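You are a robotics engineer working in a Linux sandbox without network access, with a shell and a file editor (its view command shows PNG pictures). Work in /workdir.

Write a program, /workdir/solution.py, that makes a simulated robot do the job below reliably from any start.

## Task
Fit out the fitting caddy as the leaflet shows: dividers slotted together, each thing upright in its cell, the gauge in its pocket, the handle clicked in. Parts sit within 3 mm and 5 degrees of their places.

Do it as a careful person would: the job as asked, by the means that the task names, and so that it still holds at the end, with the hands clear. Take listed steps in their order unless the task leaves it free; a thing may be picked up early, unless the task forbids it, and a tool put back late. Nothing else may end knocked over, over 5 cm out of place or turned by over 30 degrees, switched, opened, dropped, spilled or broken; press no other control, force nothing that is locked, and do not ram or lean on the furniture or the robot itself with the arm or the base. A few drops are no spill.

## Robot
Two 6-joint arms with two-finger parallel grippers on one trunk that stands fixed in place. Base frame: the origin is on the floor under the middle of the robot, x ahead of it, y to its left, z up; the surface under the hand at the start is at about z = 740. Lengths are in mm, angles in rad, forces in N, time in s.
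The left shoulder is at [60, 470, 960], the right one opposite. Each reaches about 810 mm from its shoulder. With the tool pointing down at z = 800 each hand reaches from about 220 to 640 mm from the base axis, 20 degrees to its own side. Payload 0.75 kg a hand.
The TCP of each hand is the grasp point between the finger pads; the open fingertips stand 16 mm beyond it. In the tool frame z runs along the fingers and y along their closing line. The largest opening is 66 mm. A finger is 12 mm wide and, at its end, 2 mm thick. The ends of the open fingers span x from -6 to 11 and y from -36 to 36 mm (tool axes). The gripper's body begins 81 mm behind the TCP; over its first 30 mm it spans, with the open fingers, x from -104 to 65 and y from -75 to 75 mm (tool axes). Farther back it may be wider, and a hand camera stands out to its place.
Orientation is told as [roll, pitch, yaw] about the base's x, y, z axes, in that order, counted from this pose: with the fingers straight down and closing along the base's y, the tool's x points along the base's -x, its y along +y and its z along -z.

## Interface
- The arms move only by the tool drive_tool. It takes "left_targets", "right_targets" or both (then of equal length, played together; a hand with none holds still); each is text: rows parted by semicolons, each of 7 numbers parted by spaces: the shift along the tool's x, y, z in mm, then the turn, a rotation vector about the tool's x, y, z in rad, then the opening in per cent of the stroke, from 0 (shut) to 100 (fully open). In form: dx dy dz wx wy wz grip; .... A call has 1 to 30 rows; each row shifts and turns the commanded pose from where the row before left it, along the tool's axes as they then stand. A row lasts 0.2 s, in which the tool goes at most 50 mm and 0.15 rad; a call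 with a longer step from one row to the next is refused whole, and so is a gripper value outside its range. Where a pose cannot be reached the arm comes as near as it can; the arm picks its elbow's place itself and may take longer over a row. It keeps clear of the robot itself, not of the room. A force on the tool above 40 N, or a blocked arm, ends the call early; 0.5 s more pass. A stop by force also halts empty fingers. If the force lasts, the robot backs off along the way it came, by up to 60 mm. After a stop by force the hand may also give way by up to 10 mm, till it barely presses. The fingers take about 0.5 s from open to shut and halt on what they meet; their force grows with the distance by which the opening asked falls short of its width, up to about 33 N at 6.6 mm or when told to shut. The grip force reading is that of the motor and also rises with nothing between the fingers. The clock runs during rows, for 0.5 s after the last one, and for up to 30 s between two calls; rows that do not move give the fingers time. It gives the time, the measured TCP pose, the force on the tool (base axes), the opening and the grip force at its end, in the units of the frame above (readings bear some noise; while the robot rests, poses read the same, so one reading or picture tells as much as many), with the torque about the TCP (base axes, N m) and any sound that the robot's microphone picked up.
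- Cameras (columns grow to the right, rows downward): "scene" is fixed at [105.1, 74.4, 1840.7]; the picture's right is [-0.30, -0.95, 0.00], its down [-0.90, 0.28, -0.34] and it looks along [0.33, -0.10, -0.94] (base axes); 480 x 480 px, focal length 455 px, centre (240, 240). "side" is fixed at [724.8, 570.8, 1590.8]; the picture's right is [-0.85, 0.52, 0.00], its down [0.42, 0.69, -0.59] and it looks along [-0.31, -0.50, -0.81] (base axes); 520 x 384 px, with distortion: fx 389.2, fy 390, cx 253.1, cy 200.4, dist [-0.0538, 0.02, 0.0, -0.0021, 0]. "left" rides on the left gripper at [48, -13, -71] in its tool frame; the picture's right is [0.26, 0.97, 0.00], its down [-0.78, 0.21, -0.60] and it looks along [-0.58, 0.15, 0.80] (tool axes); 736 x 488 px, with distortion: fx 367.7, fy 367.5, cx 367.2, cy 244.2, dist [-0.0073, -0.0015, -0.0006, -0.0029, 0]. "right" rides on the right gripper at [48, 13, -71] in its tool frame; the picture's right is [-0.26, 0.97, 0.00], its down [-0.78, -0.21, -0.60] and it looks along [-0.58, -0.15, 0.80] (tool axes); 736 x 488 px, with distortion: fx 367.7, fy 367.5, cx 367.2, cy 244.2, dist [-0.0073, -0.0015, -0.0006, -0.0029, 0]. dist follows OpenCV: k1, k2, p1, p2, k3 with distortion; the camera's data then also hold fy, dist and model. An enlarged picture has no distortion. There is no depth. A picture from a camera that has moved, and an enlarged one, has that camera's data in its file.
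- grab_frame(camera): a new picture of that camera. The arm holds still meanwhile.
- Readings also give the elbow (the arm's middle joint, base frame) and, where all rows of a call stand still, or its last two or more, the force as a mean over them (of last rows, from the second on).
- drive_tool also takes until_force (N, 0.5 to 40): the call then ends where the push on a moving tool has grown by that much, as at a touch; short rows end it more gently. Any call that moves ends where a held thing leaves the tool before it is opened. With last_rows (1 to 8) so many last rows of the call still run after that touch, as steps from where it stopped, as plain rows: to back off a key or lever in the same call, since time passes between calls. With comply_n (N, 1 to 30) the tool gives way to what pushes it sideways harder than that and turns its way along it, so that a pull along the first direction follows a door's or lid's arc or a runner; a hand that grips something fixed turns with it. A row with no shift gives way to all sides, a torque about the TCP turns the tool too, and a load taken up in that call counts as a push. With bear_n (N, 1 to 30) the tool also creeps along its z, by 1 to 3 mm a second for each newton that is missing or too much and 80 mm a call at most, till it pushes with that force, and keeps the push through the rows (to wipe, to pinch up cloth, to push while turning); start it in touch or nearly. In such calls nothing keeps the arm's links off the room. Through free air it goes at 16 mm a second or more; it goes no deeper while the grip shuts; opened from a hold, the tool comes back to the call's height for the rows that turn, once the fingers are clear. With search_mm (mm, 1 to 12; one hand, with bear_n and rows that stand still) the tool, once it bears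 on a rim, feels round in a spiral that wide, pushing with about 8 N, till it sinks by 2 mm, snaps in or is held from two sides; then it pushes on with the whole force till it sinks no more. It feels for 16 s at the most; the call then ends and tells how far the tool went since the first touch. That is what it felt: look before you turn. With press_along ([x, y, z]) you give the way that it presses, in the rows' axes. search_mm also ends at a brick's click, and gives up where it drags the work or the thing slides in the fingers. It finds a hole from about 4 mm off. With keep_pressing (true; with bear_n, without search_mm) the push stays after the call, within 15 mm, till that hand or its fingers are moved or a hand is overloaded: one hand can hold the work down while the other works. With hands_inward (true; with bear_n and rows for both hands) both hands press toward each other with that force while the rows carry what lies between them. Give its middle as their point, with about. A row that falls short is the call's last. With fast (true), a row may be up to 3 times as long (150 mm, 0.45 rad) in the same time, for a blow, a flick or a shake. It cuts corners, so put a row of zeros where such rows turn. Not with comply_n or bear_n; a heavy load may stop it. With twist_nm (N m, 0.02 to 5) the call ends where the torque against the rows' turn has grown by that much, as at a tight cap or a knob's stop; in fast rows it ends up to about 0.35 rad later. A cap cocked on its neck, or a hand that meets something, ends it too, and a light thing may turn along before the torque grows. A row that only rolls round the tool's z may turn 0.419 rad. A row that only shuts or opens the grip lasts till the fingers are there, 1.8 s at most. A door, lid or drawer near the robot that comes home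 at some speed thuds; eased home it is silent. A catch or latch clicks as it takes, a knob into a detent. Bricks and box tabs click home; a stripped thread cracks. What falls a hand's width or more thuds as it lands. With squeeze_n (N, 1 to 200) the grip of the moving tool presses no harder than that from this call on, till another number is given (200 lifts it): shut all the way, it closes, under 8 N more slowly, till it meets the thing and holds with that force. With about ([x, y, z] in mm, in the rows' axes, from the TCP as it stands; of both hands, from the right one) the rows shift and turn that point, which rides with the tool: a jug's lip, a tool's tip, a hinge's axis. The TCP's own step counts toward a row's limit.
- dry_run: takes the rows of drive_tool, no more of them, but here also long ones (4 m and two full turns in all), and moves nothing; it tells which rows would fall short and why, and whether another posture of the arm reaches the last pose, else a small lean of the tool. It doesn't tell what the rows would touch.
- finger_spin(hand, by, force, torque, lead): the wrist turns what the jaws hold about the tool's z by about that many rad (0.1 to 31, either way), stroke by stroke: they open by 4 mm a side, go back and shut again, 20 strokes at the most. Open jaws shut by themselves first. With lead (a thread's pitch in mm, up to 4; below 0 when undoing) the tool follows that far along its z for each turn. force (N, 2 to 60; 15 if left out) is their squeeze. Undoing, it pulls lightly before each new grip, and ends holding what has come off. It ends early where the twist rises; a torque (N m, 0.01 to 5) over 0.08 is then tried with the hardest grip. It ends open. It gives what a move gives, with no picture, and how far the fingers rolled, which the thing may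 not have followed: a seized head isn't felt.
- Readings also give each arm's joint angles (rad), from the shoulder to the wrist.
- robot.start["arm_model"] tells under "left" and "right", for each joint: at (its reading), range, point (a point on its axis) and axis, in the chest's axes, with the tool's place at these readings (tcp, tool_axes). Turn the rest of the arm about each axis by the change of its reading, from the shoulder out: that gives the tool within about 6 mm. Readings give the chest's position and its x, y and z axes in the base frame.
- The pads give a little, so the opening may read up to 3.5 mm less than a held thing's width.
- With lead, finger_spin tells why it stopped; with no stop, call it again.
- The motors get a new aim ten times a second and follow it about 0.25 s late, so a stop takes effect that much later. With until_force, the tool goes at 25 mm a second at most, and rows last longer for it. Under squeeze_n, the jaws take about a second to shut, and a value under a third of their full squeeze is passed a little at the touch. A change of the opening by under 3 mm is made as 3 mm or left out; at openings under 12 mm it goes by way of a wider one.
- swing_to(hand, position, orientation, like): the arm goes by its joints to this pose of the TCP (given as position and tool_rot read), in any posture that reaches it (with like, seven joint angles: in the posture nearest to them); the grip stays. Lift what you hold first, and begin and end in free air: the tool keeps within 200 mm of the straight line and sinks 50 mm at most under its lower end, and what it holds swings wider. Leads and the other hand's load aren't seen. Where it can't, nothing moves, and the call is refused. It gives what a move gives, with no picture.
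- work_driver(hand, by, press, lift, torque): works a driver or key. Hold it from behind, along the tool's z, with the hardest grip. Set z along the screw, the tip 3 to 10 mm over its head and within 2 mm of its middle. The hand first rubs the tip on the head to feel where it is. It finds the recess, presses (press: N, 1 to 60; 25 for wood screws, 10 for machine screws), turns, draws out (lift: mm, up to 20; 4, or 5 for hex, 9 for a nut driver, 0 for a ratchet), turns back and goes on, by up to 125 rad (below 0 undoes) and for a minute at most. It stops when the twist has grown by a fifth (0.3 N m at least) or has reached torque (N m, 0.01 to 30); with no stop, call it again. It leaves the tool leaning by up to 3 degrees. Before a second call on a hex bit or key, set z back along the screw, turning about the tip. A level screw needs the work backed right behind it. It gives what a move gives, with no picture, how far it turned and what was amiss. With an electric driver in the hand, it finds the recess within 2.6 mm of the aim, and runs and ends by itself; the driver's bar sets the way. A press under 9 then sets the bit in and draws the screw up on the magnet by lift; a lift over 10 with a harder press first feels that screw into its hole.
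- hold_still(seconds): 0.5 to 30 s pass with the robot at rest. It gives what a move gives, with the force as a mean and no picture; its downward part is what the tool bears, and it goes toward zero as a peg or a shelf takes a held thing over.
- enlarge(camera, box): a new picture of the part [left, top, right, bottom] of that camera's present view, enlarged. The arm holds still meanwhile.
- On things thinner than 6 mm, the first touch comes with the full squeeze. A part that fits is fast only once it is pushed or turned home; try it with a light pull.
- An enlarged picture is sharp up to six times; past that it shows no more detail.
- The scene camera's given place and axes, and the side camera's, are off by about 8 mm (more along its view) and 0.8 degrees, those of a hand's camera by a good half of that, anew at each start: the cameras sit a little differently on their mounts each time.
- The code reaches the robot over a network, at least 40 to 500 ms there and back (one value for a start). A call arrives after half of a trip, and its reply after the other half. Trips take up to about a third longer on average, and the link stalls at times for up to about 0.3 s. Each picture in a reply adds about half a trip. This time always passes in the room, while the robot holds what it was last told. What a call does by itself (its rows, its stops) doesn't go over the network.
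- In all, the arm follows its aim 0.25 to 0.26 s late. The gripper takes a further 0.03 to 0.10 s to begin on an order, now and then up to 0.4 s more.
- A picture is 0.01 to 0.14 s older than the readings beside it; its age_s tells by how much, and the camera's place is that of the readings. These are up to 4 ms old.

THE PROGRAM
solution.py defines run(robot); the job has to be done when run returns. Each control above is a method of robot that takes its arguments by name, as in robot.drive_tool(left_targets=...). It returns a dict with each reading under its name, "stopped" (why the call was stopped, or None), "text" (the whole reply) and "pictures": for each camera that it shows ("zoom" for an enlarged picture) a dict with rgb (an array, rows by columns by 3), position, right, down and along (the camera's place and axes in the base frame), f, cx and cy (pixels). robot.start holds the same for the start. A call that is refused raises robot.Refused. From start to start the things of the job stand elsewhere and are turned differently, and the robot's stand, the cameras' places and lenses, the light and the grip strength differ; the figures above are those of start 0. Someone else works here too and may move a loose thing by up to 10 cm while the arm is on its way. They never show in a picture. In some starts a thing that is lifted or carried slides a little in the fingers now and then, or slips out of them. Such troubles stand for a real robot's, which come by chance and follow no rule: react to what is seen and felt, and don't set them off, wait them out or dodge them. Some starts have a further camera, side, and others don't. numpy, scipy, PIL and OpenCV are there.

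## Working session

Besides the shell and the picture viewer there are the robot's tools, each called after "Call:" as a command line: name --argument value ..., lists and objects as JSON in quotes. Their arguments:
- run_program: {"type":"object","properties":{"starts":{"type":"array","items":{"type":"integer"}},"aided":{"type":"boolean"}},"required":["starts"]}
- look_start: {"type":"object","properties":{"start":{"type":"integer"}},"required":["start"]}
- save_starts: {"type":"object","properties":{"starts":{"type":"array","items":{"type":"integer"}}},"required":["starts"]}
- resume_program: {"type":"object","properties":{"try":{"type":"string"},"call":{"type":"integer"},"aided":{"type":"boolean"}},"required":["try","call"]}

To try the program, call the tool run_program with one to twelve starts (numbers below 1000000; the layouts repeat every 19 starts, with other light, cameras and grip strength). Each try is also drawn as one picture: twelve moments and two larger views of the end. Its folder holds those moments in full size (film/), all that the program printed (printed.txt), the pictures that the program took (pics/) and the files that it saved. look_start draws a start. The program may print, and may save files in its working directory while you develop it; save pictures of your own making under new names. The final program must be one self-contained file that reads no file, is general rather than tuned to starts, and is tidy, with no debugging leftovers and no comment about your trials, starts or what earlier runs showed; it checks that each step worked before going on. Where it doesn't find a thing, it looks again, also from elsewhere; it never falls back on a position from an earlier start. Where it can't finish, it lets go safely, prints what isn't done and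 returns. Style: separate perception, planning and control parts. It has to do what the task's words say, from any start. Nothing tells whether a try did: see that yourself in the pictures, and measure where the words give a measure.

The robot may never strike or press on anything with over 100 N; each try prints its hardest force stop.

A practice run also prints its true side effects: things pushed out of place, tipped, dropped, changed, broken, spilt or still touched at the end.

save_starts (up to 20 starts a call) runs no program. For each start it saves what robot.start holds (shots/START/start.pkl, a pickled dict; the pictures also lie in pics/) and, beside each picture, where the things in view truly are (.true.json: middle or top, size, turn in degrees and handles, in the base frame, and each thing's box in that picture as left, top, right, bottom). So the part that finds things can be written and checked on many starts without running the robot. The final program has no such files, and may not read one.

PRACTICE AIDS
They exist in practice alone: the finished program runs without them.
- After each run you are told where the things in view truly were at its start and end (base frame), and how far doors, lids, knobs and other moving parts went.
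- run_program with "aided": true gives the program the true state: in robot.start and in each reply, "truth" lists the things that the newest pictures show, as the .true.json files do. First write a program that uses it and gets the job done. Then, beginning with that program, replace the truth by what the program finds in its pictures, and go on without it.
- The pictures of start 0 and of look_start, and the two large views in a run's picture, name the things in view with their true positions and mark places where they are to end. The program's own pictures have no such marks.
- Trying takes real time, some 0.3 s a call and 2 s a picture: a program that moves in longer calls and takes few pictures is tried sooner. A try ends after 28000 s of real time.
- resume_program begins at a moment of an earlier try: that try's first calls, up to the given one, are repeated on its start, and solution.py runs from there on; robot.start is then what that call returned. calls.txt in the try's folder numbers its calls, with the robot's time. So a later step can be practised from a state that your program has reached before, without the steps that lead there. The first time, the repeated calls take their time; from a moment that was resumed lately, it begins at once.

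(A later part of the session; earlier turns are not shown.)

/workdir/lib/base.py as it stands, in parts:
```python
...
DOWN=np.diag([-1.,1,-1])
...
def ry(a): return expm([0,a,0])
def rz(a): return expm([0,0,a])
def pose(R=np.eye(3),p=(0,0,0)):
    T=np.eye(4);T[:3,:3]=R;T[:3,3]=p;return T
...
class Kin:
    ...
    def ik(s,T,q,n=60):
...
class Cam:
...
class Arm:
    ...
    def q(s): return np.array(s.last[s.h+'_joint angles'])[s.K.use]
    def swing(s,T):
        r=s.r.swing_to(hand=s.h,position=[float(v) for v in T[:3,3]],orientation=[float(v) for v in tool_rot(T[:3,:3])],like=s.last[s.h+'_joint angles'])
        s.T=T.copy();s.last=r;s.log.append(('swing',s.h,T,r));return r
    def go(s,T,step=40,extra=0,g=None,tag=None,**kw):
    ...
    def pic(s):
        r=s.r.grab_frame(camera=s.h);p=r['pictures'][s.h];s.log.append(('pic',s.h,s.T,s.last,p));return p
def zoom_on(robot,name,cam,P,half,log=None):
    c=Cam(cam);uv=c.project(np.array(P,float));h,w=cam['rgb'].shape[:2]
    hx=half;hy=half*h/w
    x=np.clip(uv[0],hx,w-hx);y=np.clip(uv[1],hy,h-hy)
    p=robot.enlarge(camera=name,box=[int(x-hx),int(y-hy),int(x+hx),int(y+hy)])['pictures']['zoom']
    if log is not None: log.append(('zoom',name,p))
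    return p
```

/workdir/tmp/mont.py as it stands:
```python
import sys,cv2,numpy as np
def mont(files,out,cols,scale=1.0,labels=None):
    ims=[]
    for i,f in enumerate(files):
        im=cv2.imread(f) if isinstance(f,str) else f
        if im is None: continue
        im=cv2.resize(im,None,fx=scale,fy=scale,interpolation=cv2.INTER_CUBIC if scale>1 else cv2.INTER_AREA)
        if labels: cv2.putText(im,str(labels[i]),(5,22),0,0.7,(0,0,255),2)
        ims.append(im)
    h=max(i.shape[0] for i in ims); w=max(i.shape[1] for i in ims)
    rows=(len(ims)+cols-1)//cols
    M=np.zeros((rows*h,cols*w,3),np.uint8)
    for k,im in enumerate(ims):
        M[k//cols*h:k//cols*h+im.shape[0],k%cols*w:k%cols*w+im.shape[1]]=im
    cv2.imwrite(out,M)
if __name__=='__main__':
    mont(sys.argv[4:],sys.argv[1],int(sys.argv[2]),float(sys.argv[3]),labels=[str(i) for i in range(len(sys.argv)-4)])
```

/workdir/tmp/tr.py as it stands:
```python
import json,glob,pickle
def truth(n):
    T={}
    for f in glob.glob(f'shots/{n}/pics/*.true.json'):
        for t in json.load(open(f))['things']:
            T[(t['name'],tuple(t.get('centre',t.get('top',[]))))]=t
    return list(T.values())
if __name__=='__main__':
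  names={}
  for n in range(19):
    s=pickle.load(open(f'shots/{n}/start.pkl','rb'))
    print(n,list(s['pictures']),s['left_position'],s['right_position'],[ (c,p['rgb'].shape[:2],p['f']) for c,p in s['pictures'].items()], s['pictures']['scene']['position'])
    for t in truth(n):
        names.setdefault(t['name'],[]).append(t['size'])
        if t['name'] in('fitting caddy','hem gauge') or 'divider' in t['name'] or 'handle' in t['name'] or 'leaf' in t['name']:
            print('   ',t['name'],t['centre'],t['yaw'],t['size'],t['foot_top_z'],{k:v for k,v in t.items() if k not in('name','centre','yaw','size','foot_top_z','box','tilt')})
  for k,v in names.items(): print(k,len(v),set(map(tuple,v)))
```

View /workdir/tmp/a.png

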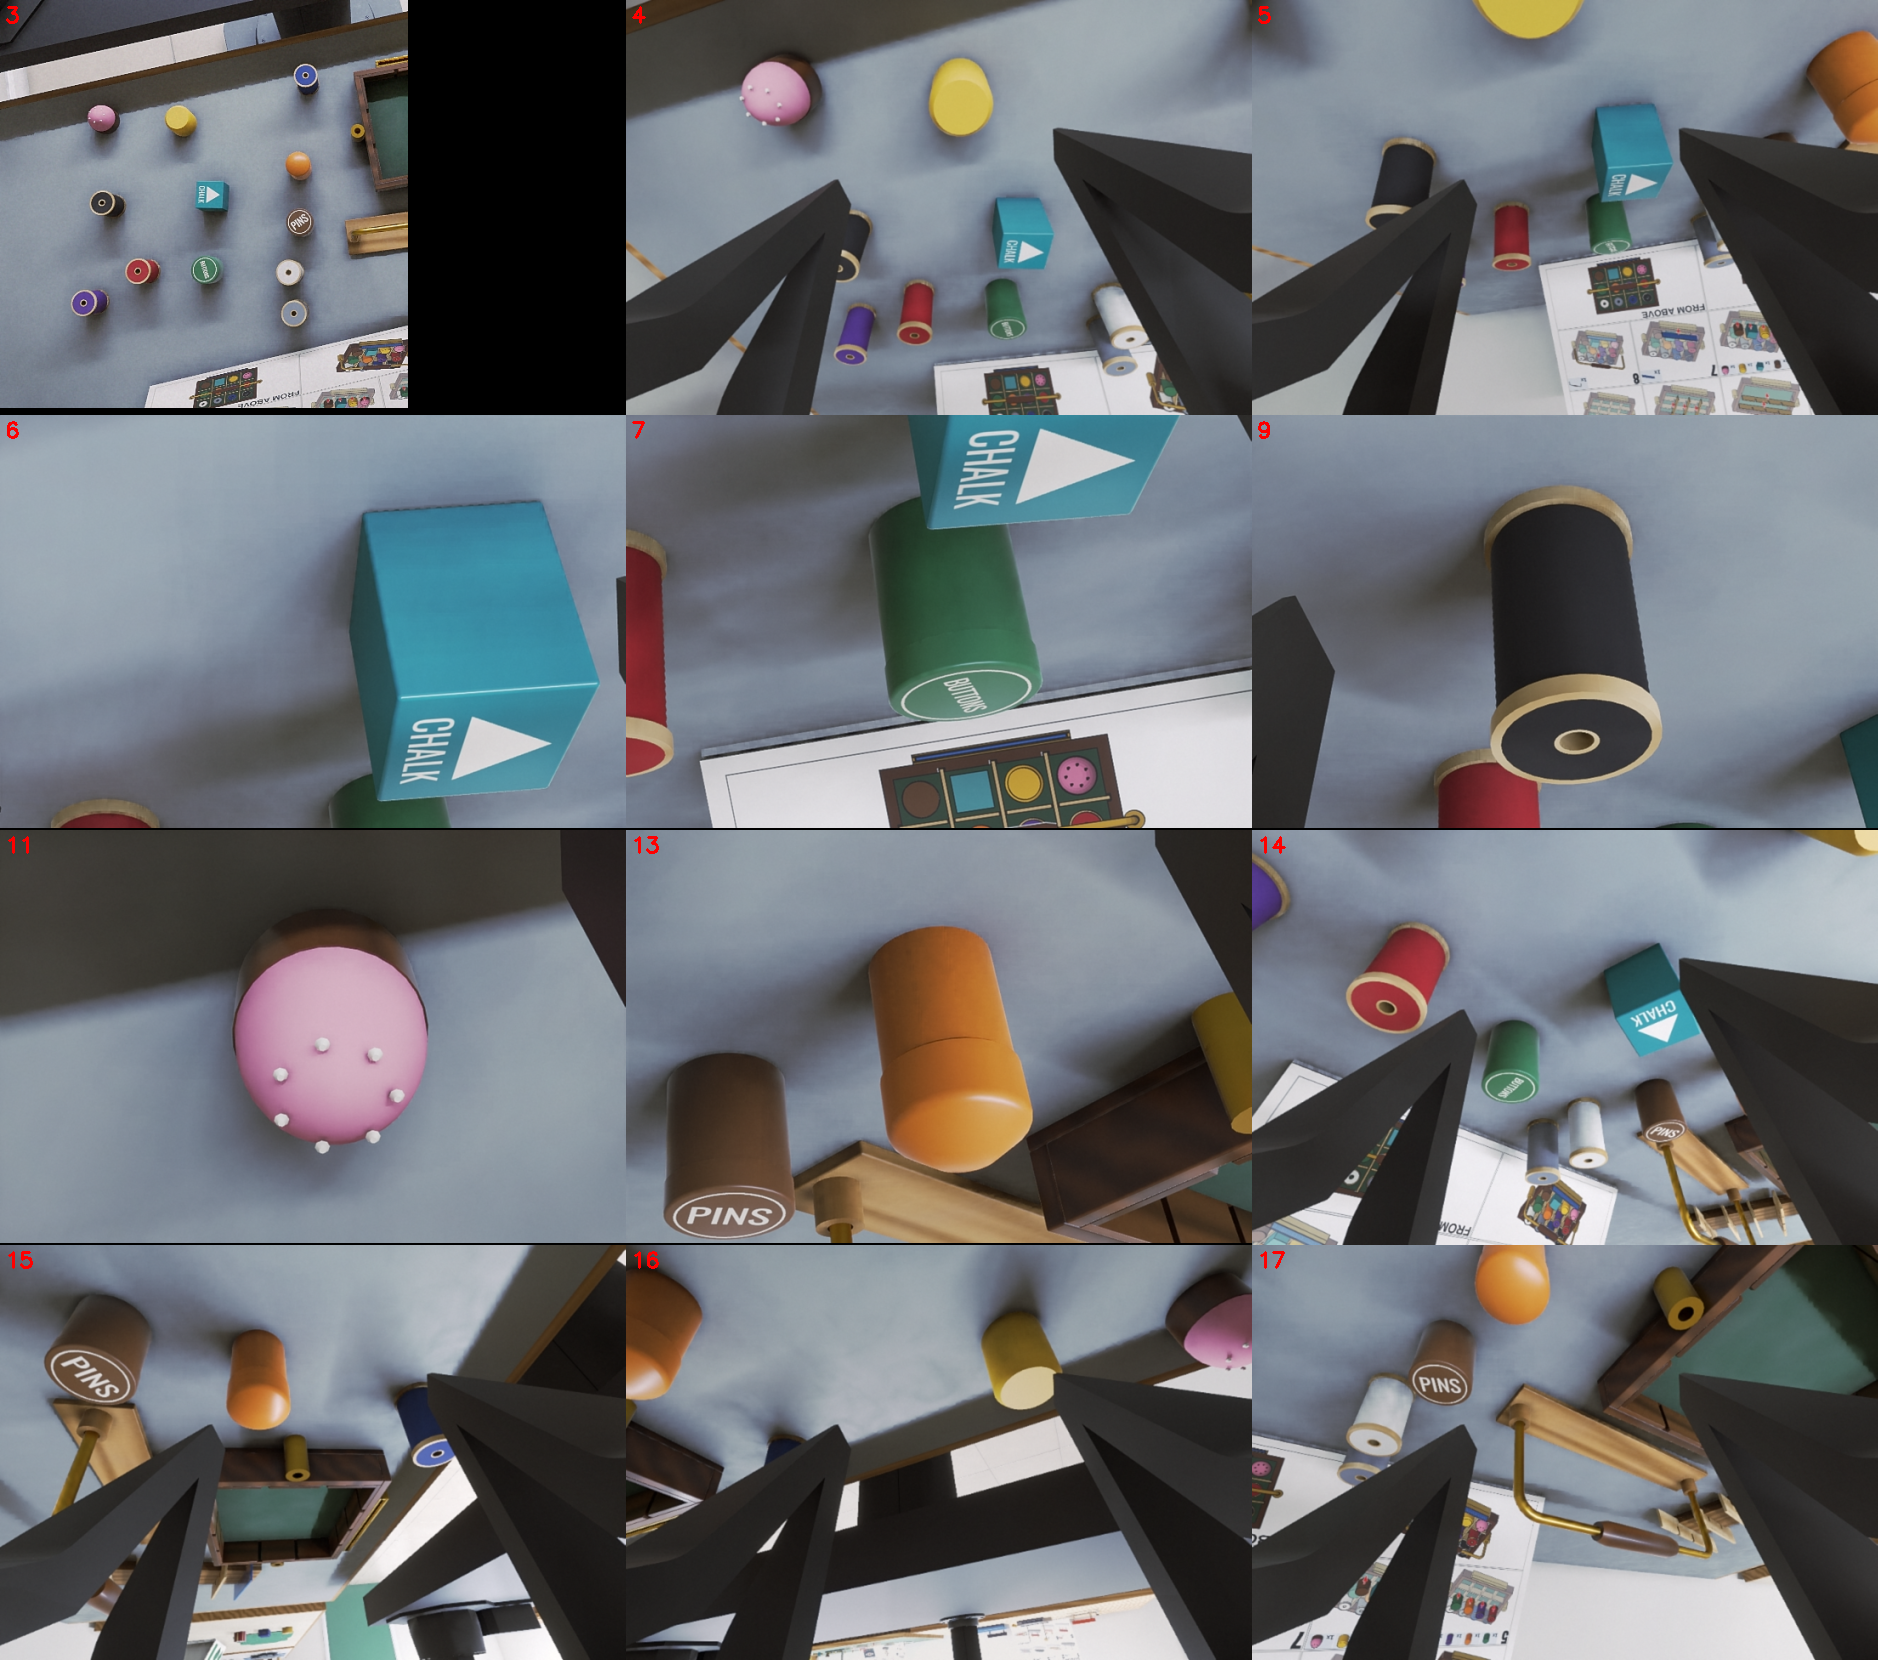

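```bash
cd /workdir && python - <<'E'
import sys,glob;sys.path.insert(0,'tmp')
from mont import mont
mont([glob.glob(f'shots/{n}/pics/*scene.png')[0] for n in range(19)],'tmp/a.png',5,0.8,list(range(19)))
E
```

```text
(no output)
```

View /workdir/tmp/a.png

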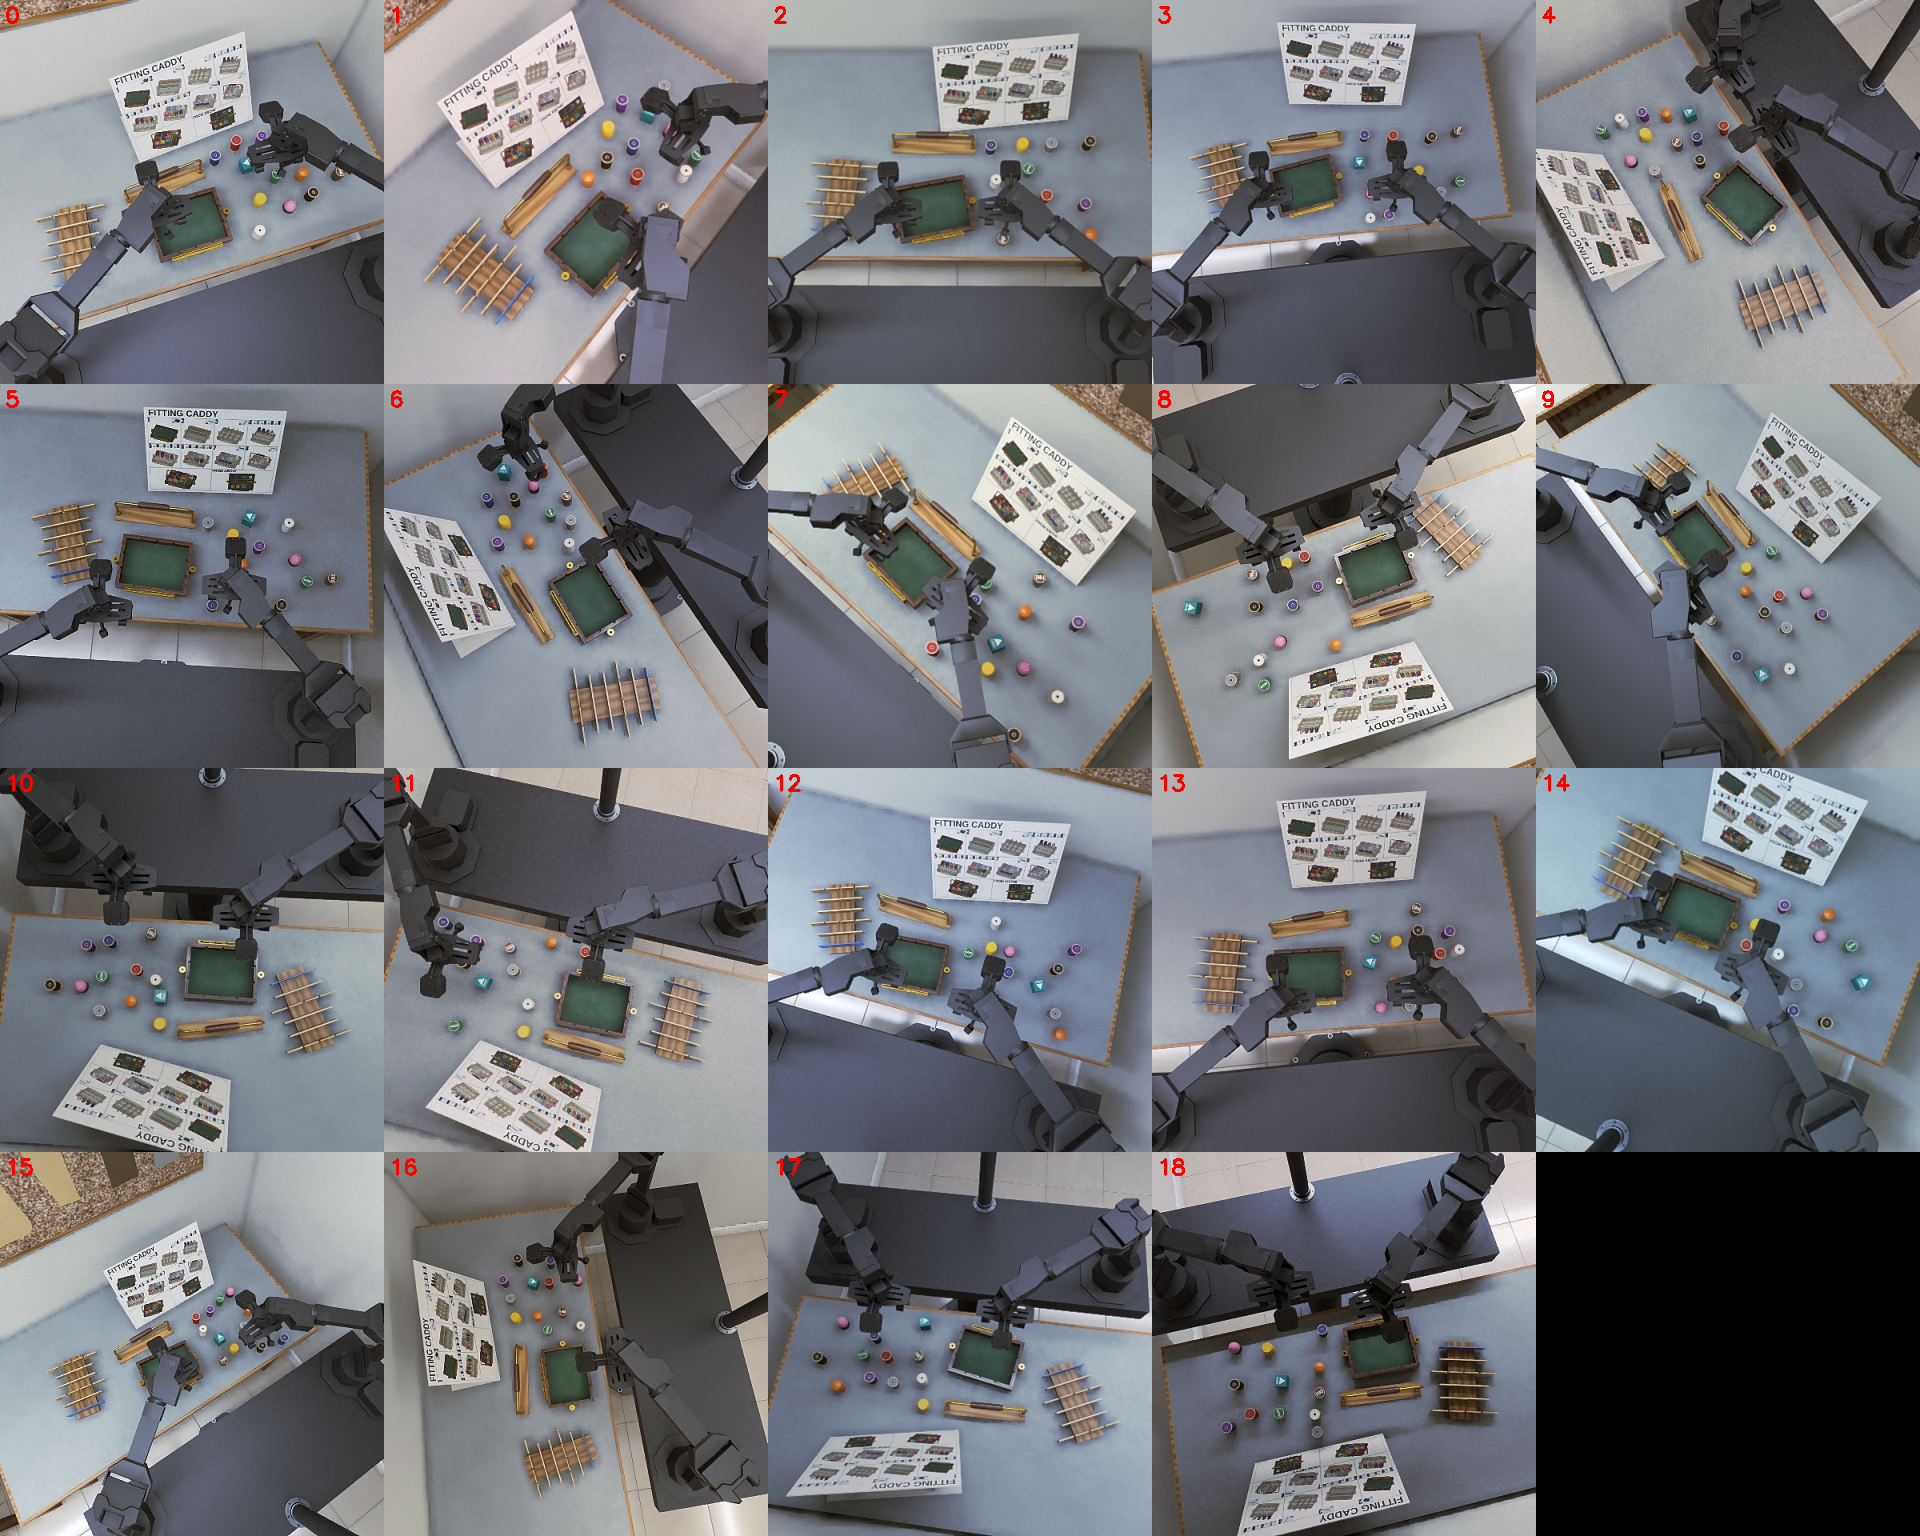

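```bash
cd /workdir && cat > solution.py <<'E'
import sys;sys.path.insert(0,'/workdir/lib')
from base import *
def run(robot):
    LOG=[('start',robot.start)]
    L=Arm(robot,'left',LOG);R=Arm(robot,'right',LOG)
    for A,s in((R,-1),(L,1)):
        try: A.swing(pose(rz(-s*1.2)@DOWN,[130,s*260,1080]))
        except robot.Refused as e: print(e)
    for c in robot.start['pictures']:
        if c in('scene','side'): LOG.append(('frame',c,robot.grab_frame(camera=c)['pictures'][c]))
    sc=robot.start['pictures']['scene'];c=Cam(sc)
    for P in ([500,380,760],[490,70,760],[370,-190,760],[600,-190,760],[370,-440,760],[600,-440,760],[800,0,800]):
        half=min(200*c.fx/np.linalg.norm(c.T[:3,3]-P),230)
        zoom_on(robot,'scene',sc,P,half,LOG)
    def view(A,tcp,yaw,pitch):
        T=pose(rz(np.radians(yaw))@ry(np.radians(pitch))@DOWN,tcp)
        if A.K.ik(T,A.q())[1]>0.1: print('unreachable',tcp);return
        A.go(T);A.pic()
    view(R,[330,-250,1020],20,-10)
    view(R,[480,-300,1020],0,-10)
    view(L,[400,330,1020],-20,-10)
    view(L,[480,150,980],-20,-25)
    print(list(robot.start['pictures']))
    pickle.dump(LOG,open('log.pkl','wb'))
E
```

```text
(no output)
```

Call:
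run_program --starts '[19]'

```text
start 19: the program ran to its end; ended at 12 s after 19 calls; force stops 0; side effects: none; picture: runs/007_start19/film.png
truly, at the start (base frame, mm): fitting caddy middle [378.0, -10.0, 758.0], turned -90.0 degrees; long divider middle [398.0, 337.0, 760.0], turned -93.0 degrees; long divider middle [523.0, 330.0, 760.0], turned -93.0 degrees; short divider middle [356.0, 340.0, 760.0], turned -93.0 degrees; short divider middle [440.0, 335.0, 760.0], turned -93.0 degrees; short divider middle [482.0, 332.0, 760.0], turned -93.0 degrees; hem gauge middle [314.0, 342.0, 762.0], turned -93.0 degrees; thread reel middle [357.0, -408.0, 767.0], turned -155.0 degrees; thread reel middle [566.0, -157.0, 767.0], turned -180.0 degrees; thread reel middle [590.0, -393.0, 767.0], turned -130.0 degrees; thread reel middle [293.0, -206.0, 767.0], turned -24.0 degrees; thread reel middle [597.0, -239.0, 767.0], turned -169.0 degrees; thread reel middle [587.0, -326.0, 767.0], turned -128.0 degrees; needle case middle [431.0, -409.0, 768.0], turned -86.0 degrees; button pot middle [450.0, -325.0, 764.0], turned -141.0 degrees; pincushion middle [344.0, -333.0, 765.0], turned 90.0 degrees
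truly, at the end (base frame, mm): fitting caddy middle [378.0, -10.0, 758.0], turned -90.0 degrees; long divider middle [398.0, 337.0, 760.0], turned -93.0 degrees; long divider middle [523.0, 330.0, 760.0], turned -93.0 degrees; short divider middle [356.0, 340.0, 760.0], turned -93.0 degrees; short divider middle [440.0, 335.0, 760.0], turned -93.0 degrees; short divider middle [482.0, 332.0, 760.0], turned -93.0 degrees; hem gauge middle [314.0, 342.0, 762.0], turned -93.0 degrees; thread reel middle [357.0, -408.0, 767.0], turned -155.0 degrees; thread reel middle [566.0, -157.0, 767.0], turned -180.0 degrees; thread reel middle [590.0, -393.0, 767.0], turned -130.0 degrees; thread reel middle [293.0, -206.0, 767.0], turned -24.0 degrees; thread reel middle [597.0, -239.0, 767.0], turned -169.0 degrees; thread reel middle [587.0, -326.0, 767.0], turned -128.0 degrees; needle case middle [431.0, -409.0, 768.0], turned -86.0 degrees; button pot middle [450.0, -325.0, 764.0], turned -141.0 degrees; pincushion middle [344.0, -333.0, 765.0], turned 90.0 degrees
['scene', 'right', 'left', 'side']
```

```bash
cd /workdir; cat > tmp/showlog.py <<'E'
import sys;sys.path.insert(0,'lib')
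from dev import *
L=pickle.load(open(sys.argv[1]+'/log.pkl','rb'))
P=[e[-1]['rgb'][...,::-1] for e in L if e[0] in('pic','zoom','frame')]
idx=eval(sys.argv[2]);idx=[i for i in idx if i<len(P)];print(len(P))
mont([P[i] for i in idx],'tmp/a.png',int(sys.argv[3]),float(sys.argv[4]),idx)
E
python tmp/showlog.py runs/007_start19 "range(13)" 4 0.65; python - <<'E'
import sys;sys.path.insert(0,'tmp')
from tr import truth
for t in truth(0): print(t['name'],t['centre'],t['yaw'])
E
```

```text
13
fitting caddy [378.0, -10.0, 758.0] -90.0
long divider [398.0, 337.0, 760.0] -93.0
long divider [523.0, 330.0, 760.0] -93.0
short divider [356.0, 340.0, 760.0] -93.0
short divider [440.0, 335.0, 760.0] -93.0
short divider [482.0, 332.0, 760.0] -93.0
hem gauge [314.0, 342.0, 762.0] -93.0
thread reel [357.0, -408.0, 767.0] -155.0
thread reel [566.0, -157.0, 767.0] -180.0
thread reel [590.0, -393.0, 767.0] -130.0
thread reel [293.0, -206.0, 767.0] -24.0
thread reel [597.0, -239.0, 767.0] -169.0
thread reel [587.0, -326.0, 767.0] -128.0
needle case [431.0, -409.0, 768.0] -86.0
button pot [450.0, -325.0, 764.0] -141.0
pincushion [344.0, -333.0, 765.0] 90.0
```

View /workdir/tmp/a.png

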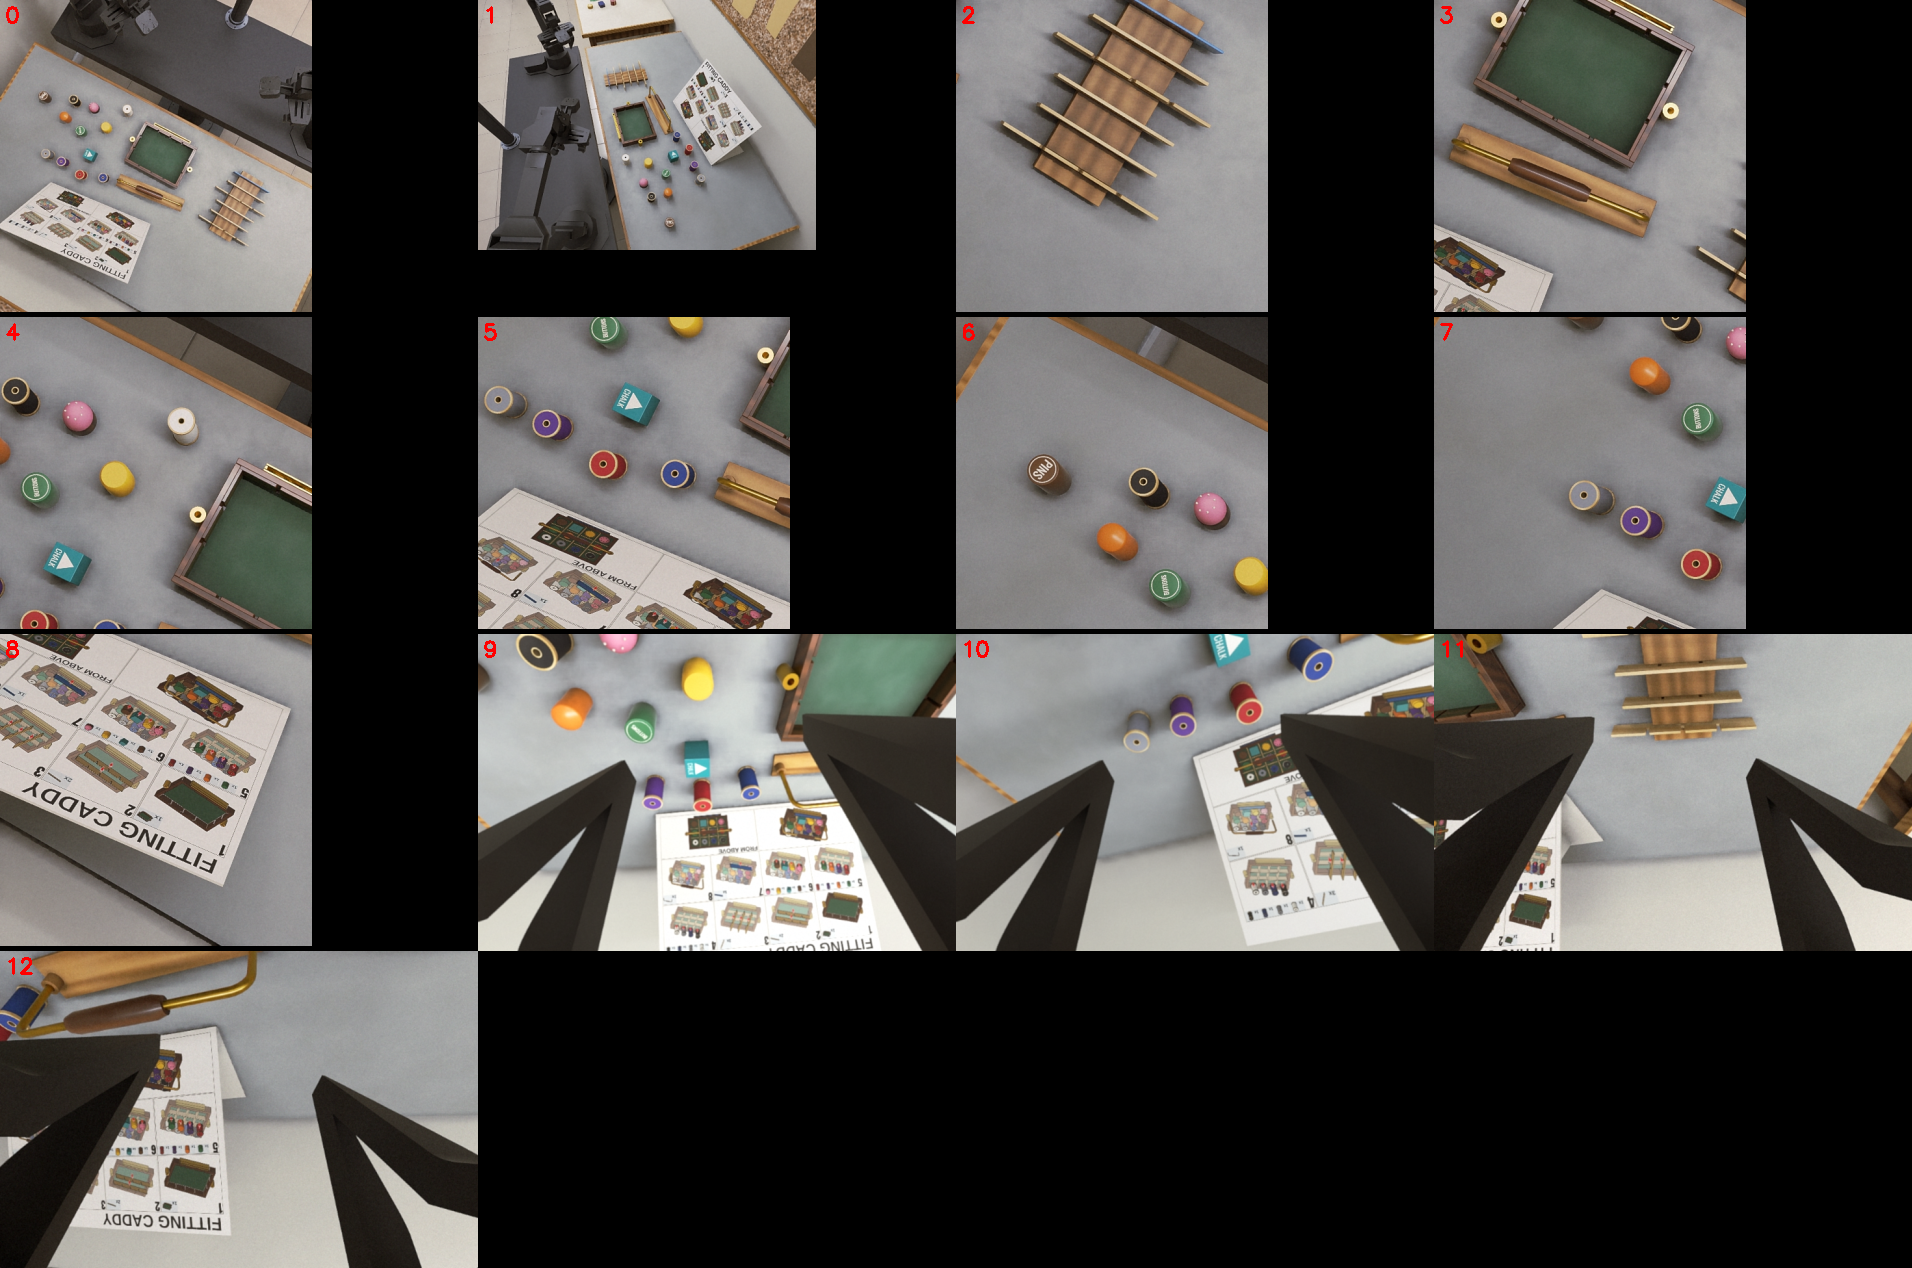

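```bash
cd /workdir && python - <<'E'
s=open('solution.py').read()
a=s.index("    view(R,[330");b=s.index("    print(list")
s=s[:a]+"""    view(R,[290,-330,1020],0,15)
    view(R,[420,-300,1020],0,15)
    view(L,[380,360,1020],0,15)
    view(L,[400,100,1020],-20,10)
"""+s[b:]
s=s.replace("[800,0,800]","[720,-90,760]")
open('solution.py','w').write(s)
E
```

```text
(no output)
```

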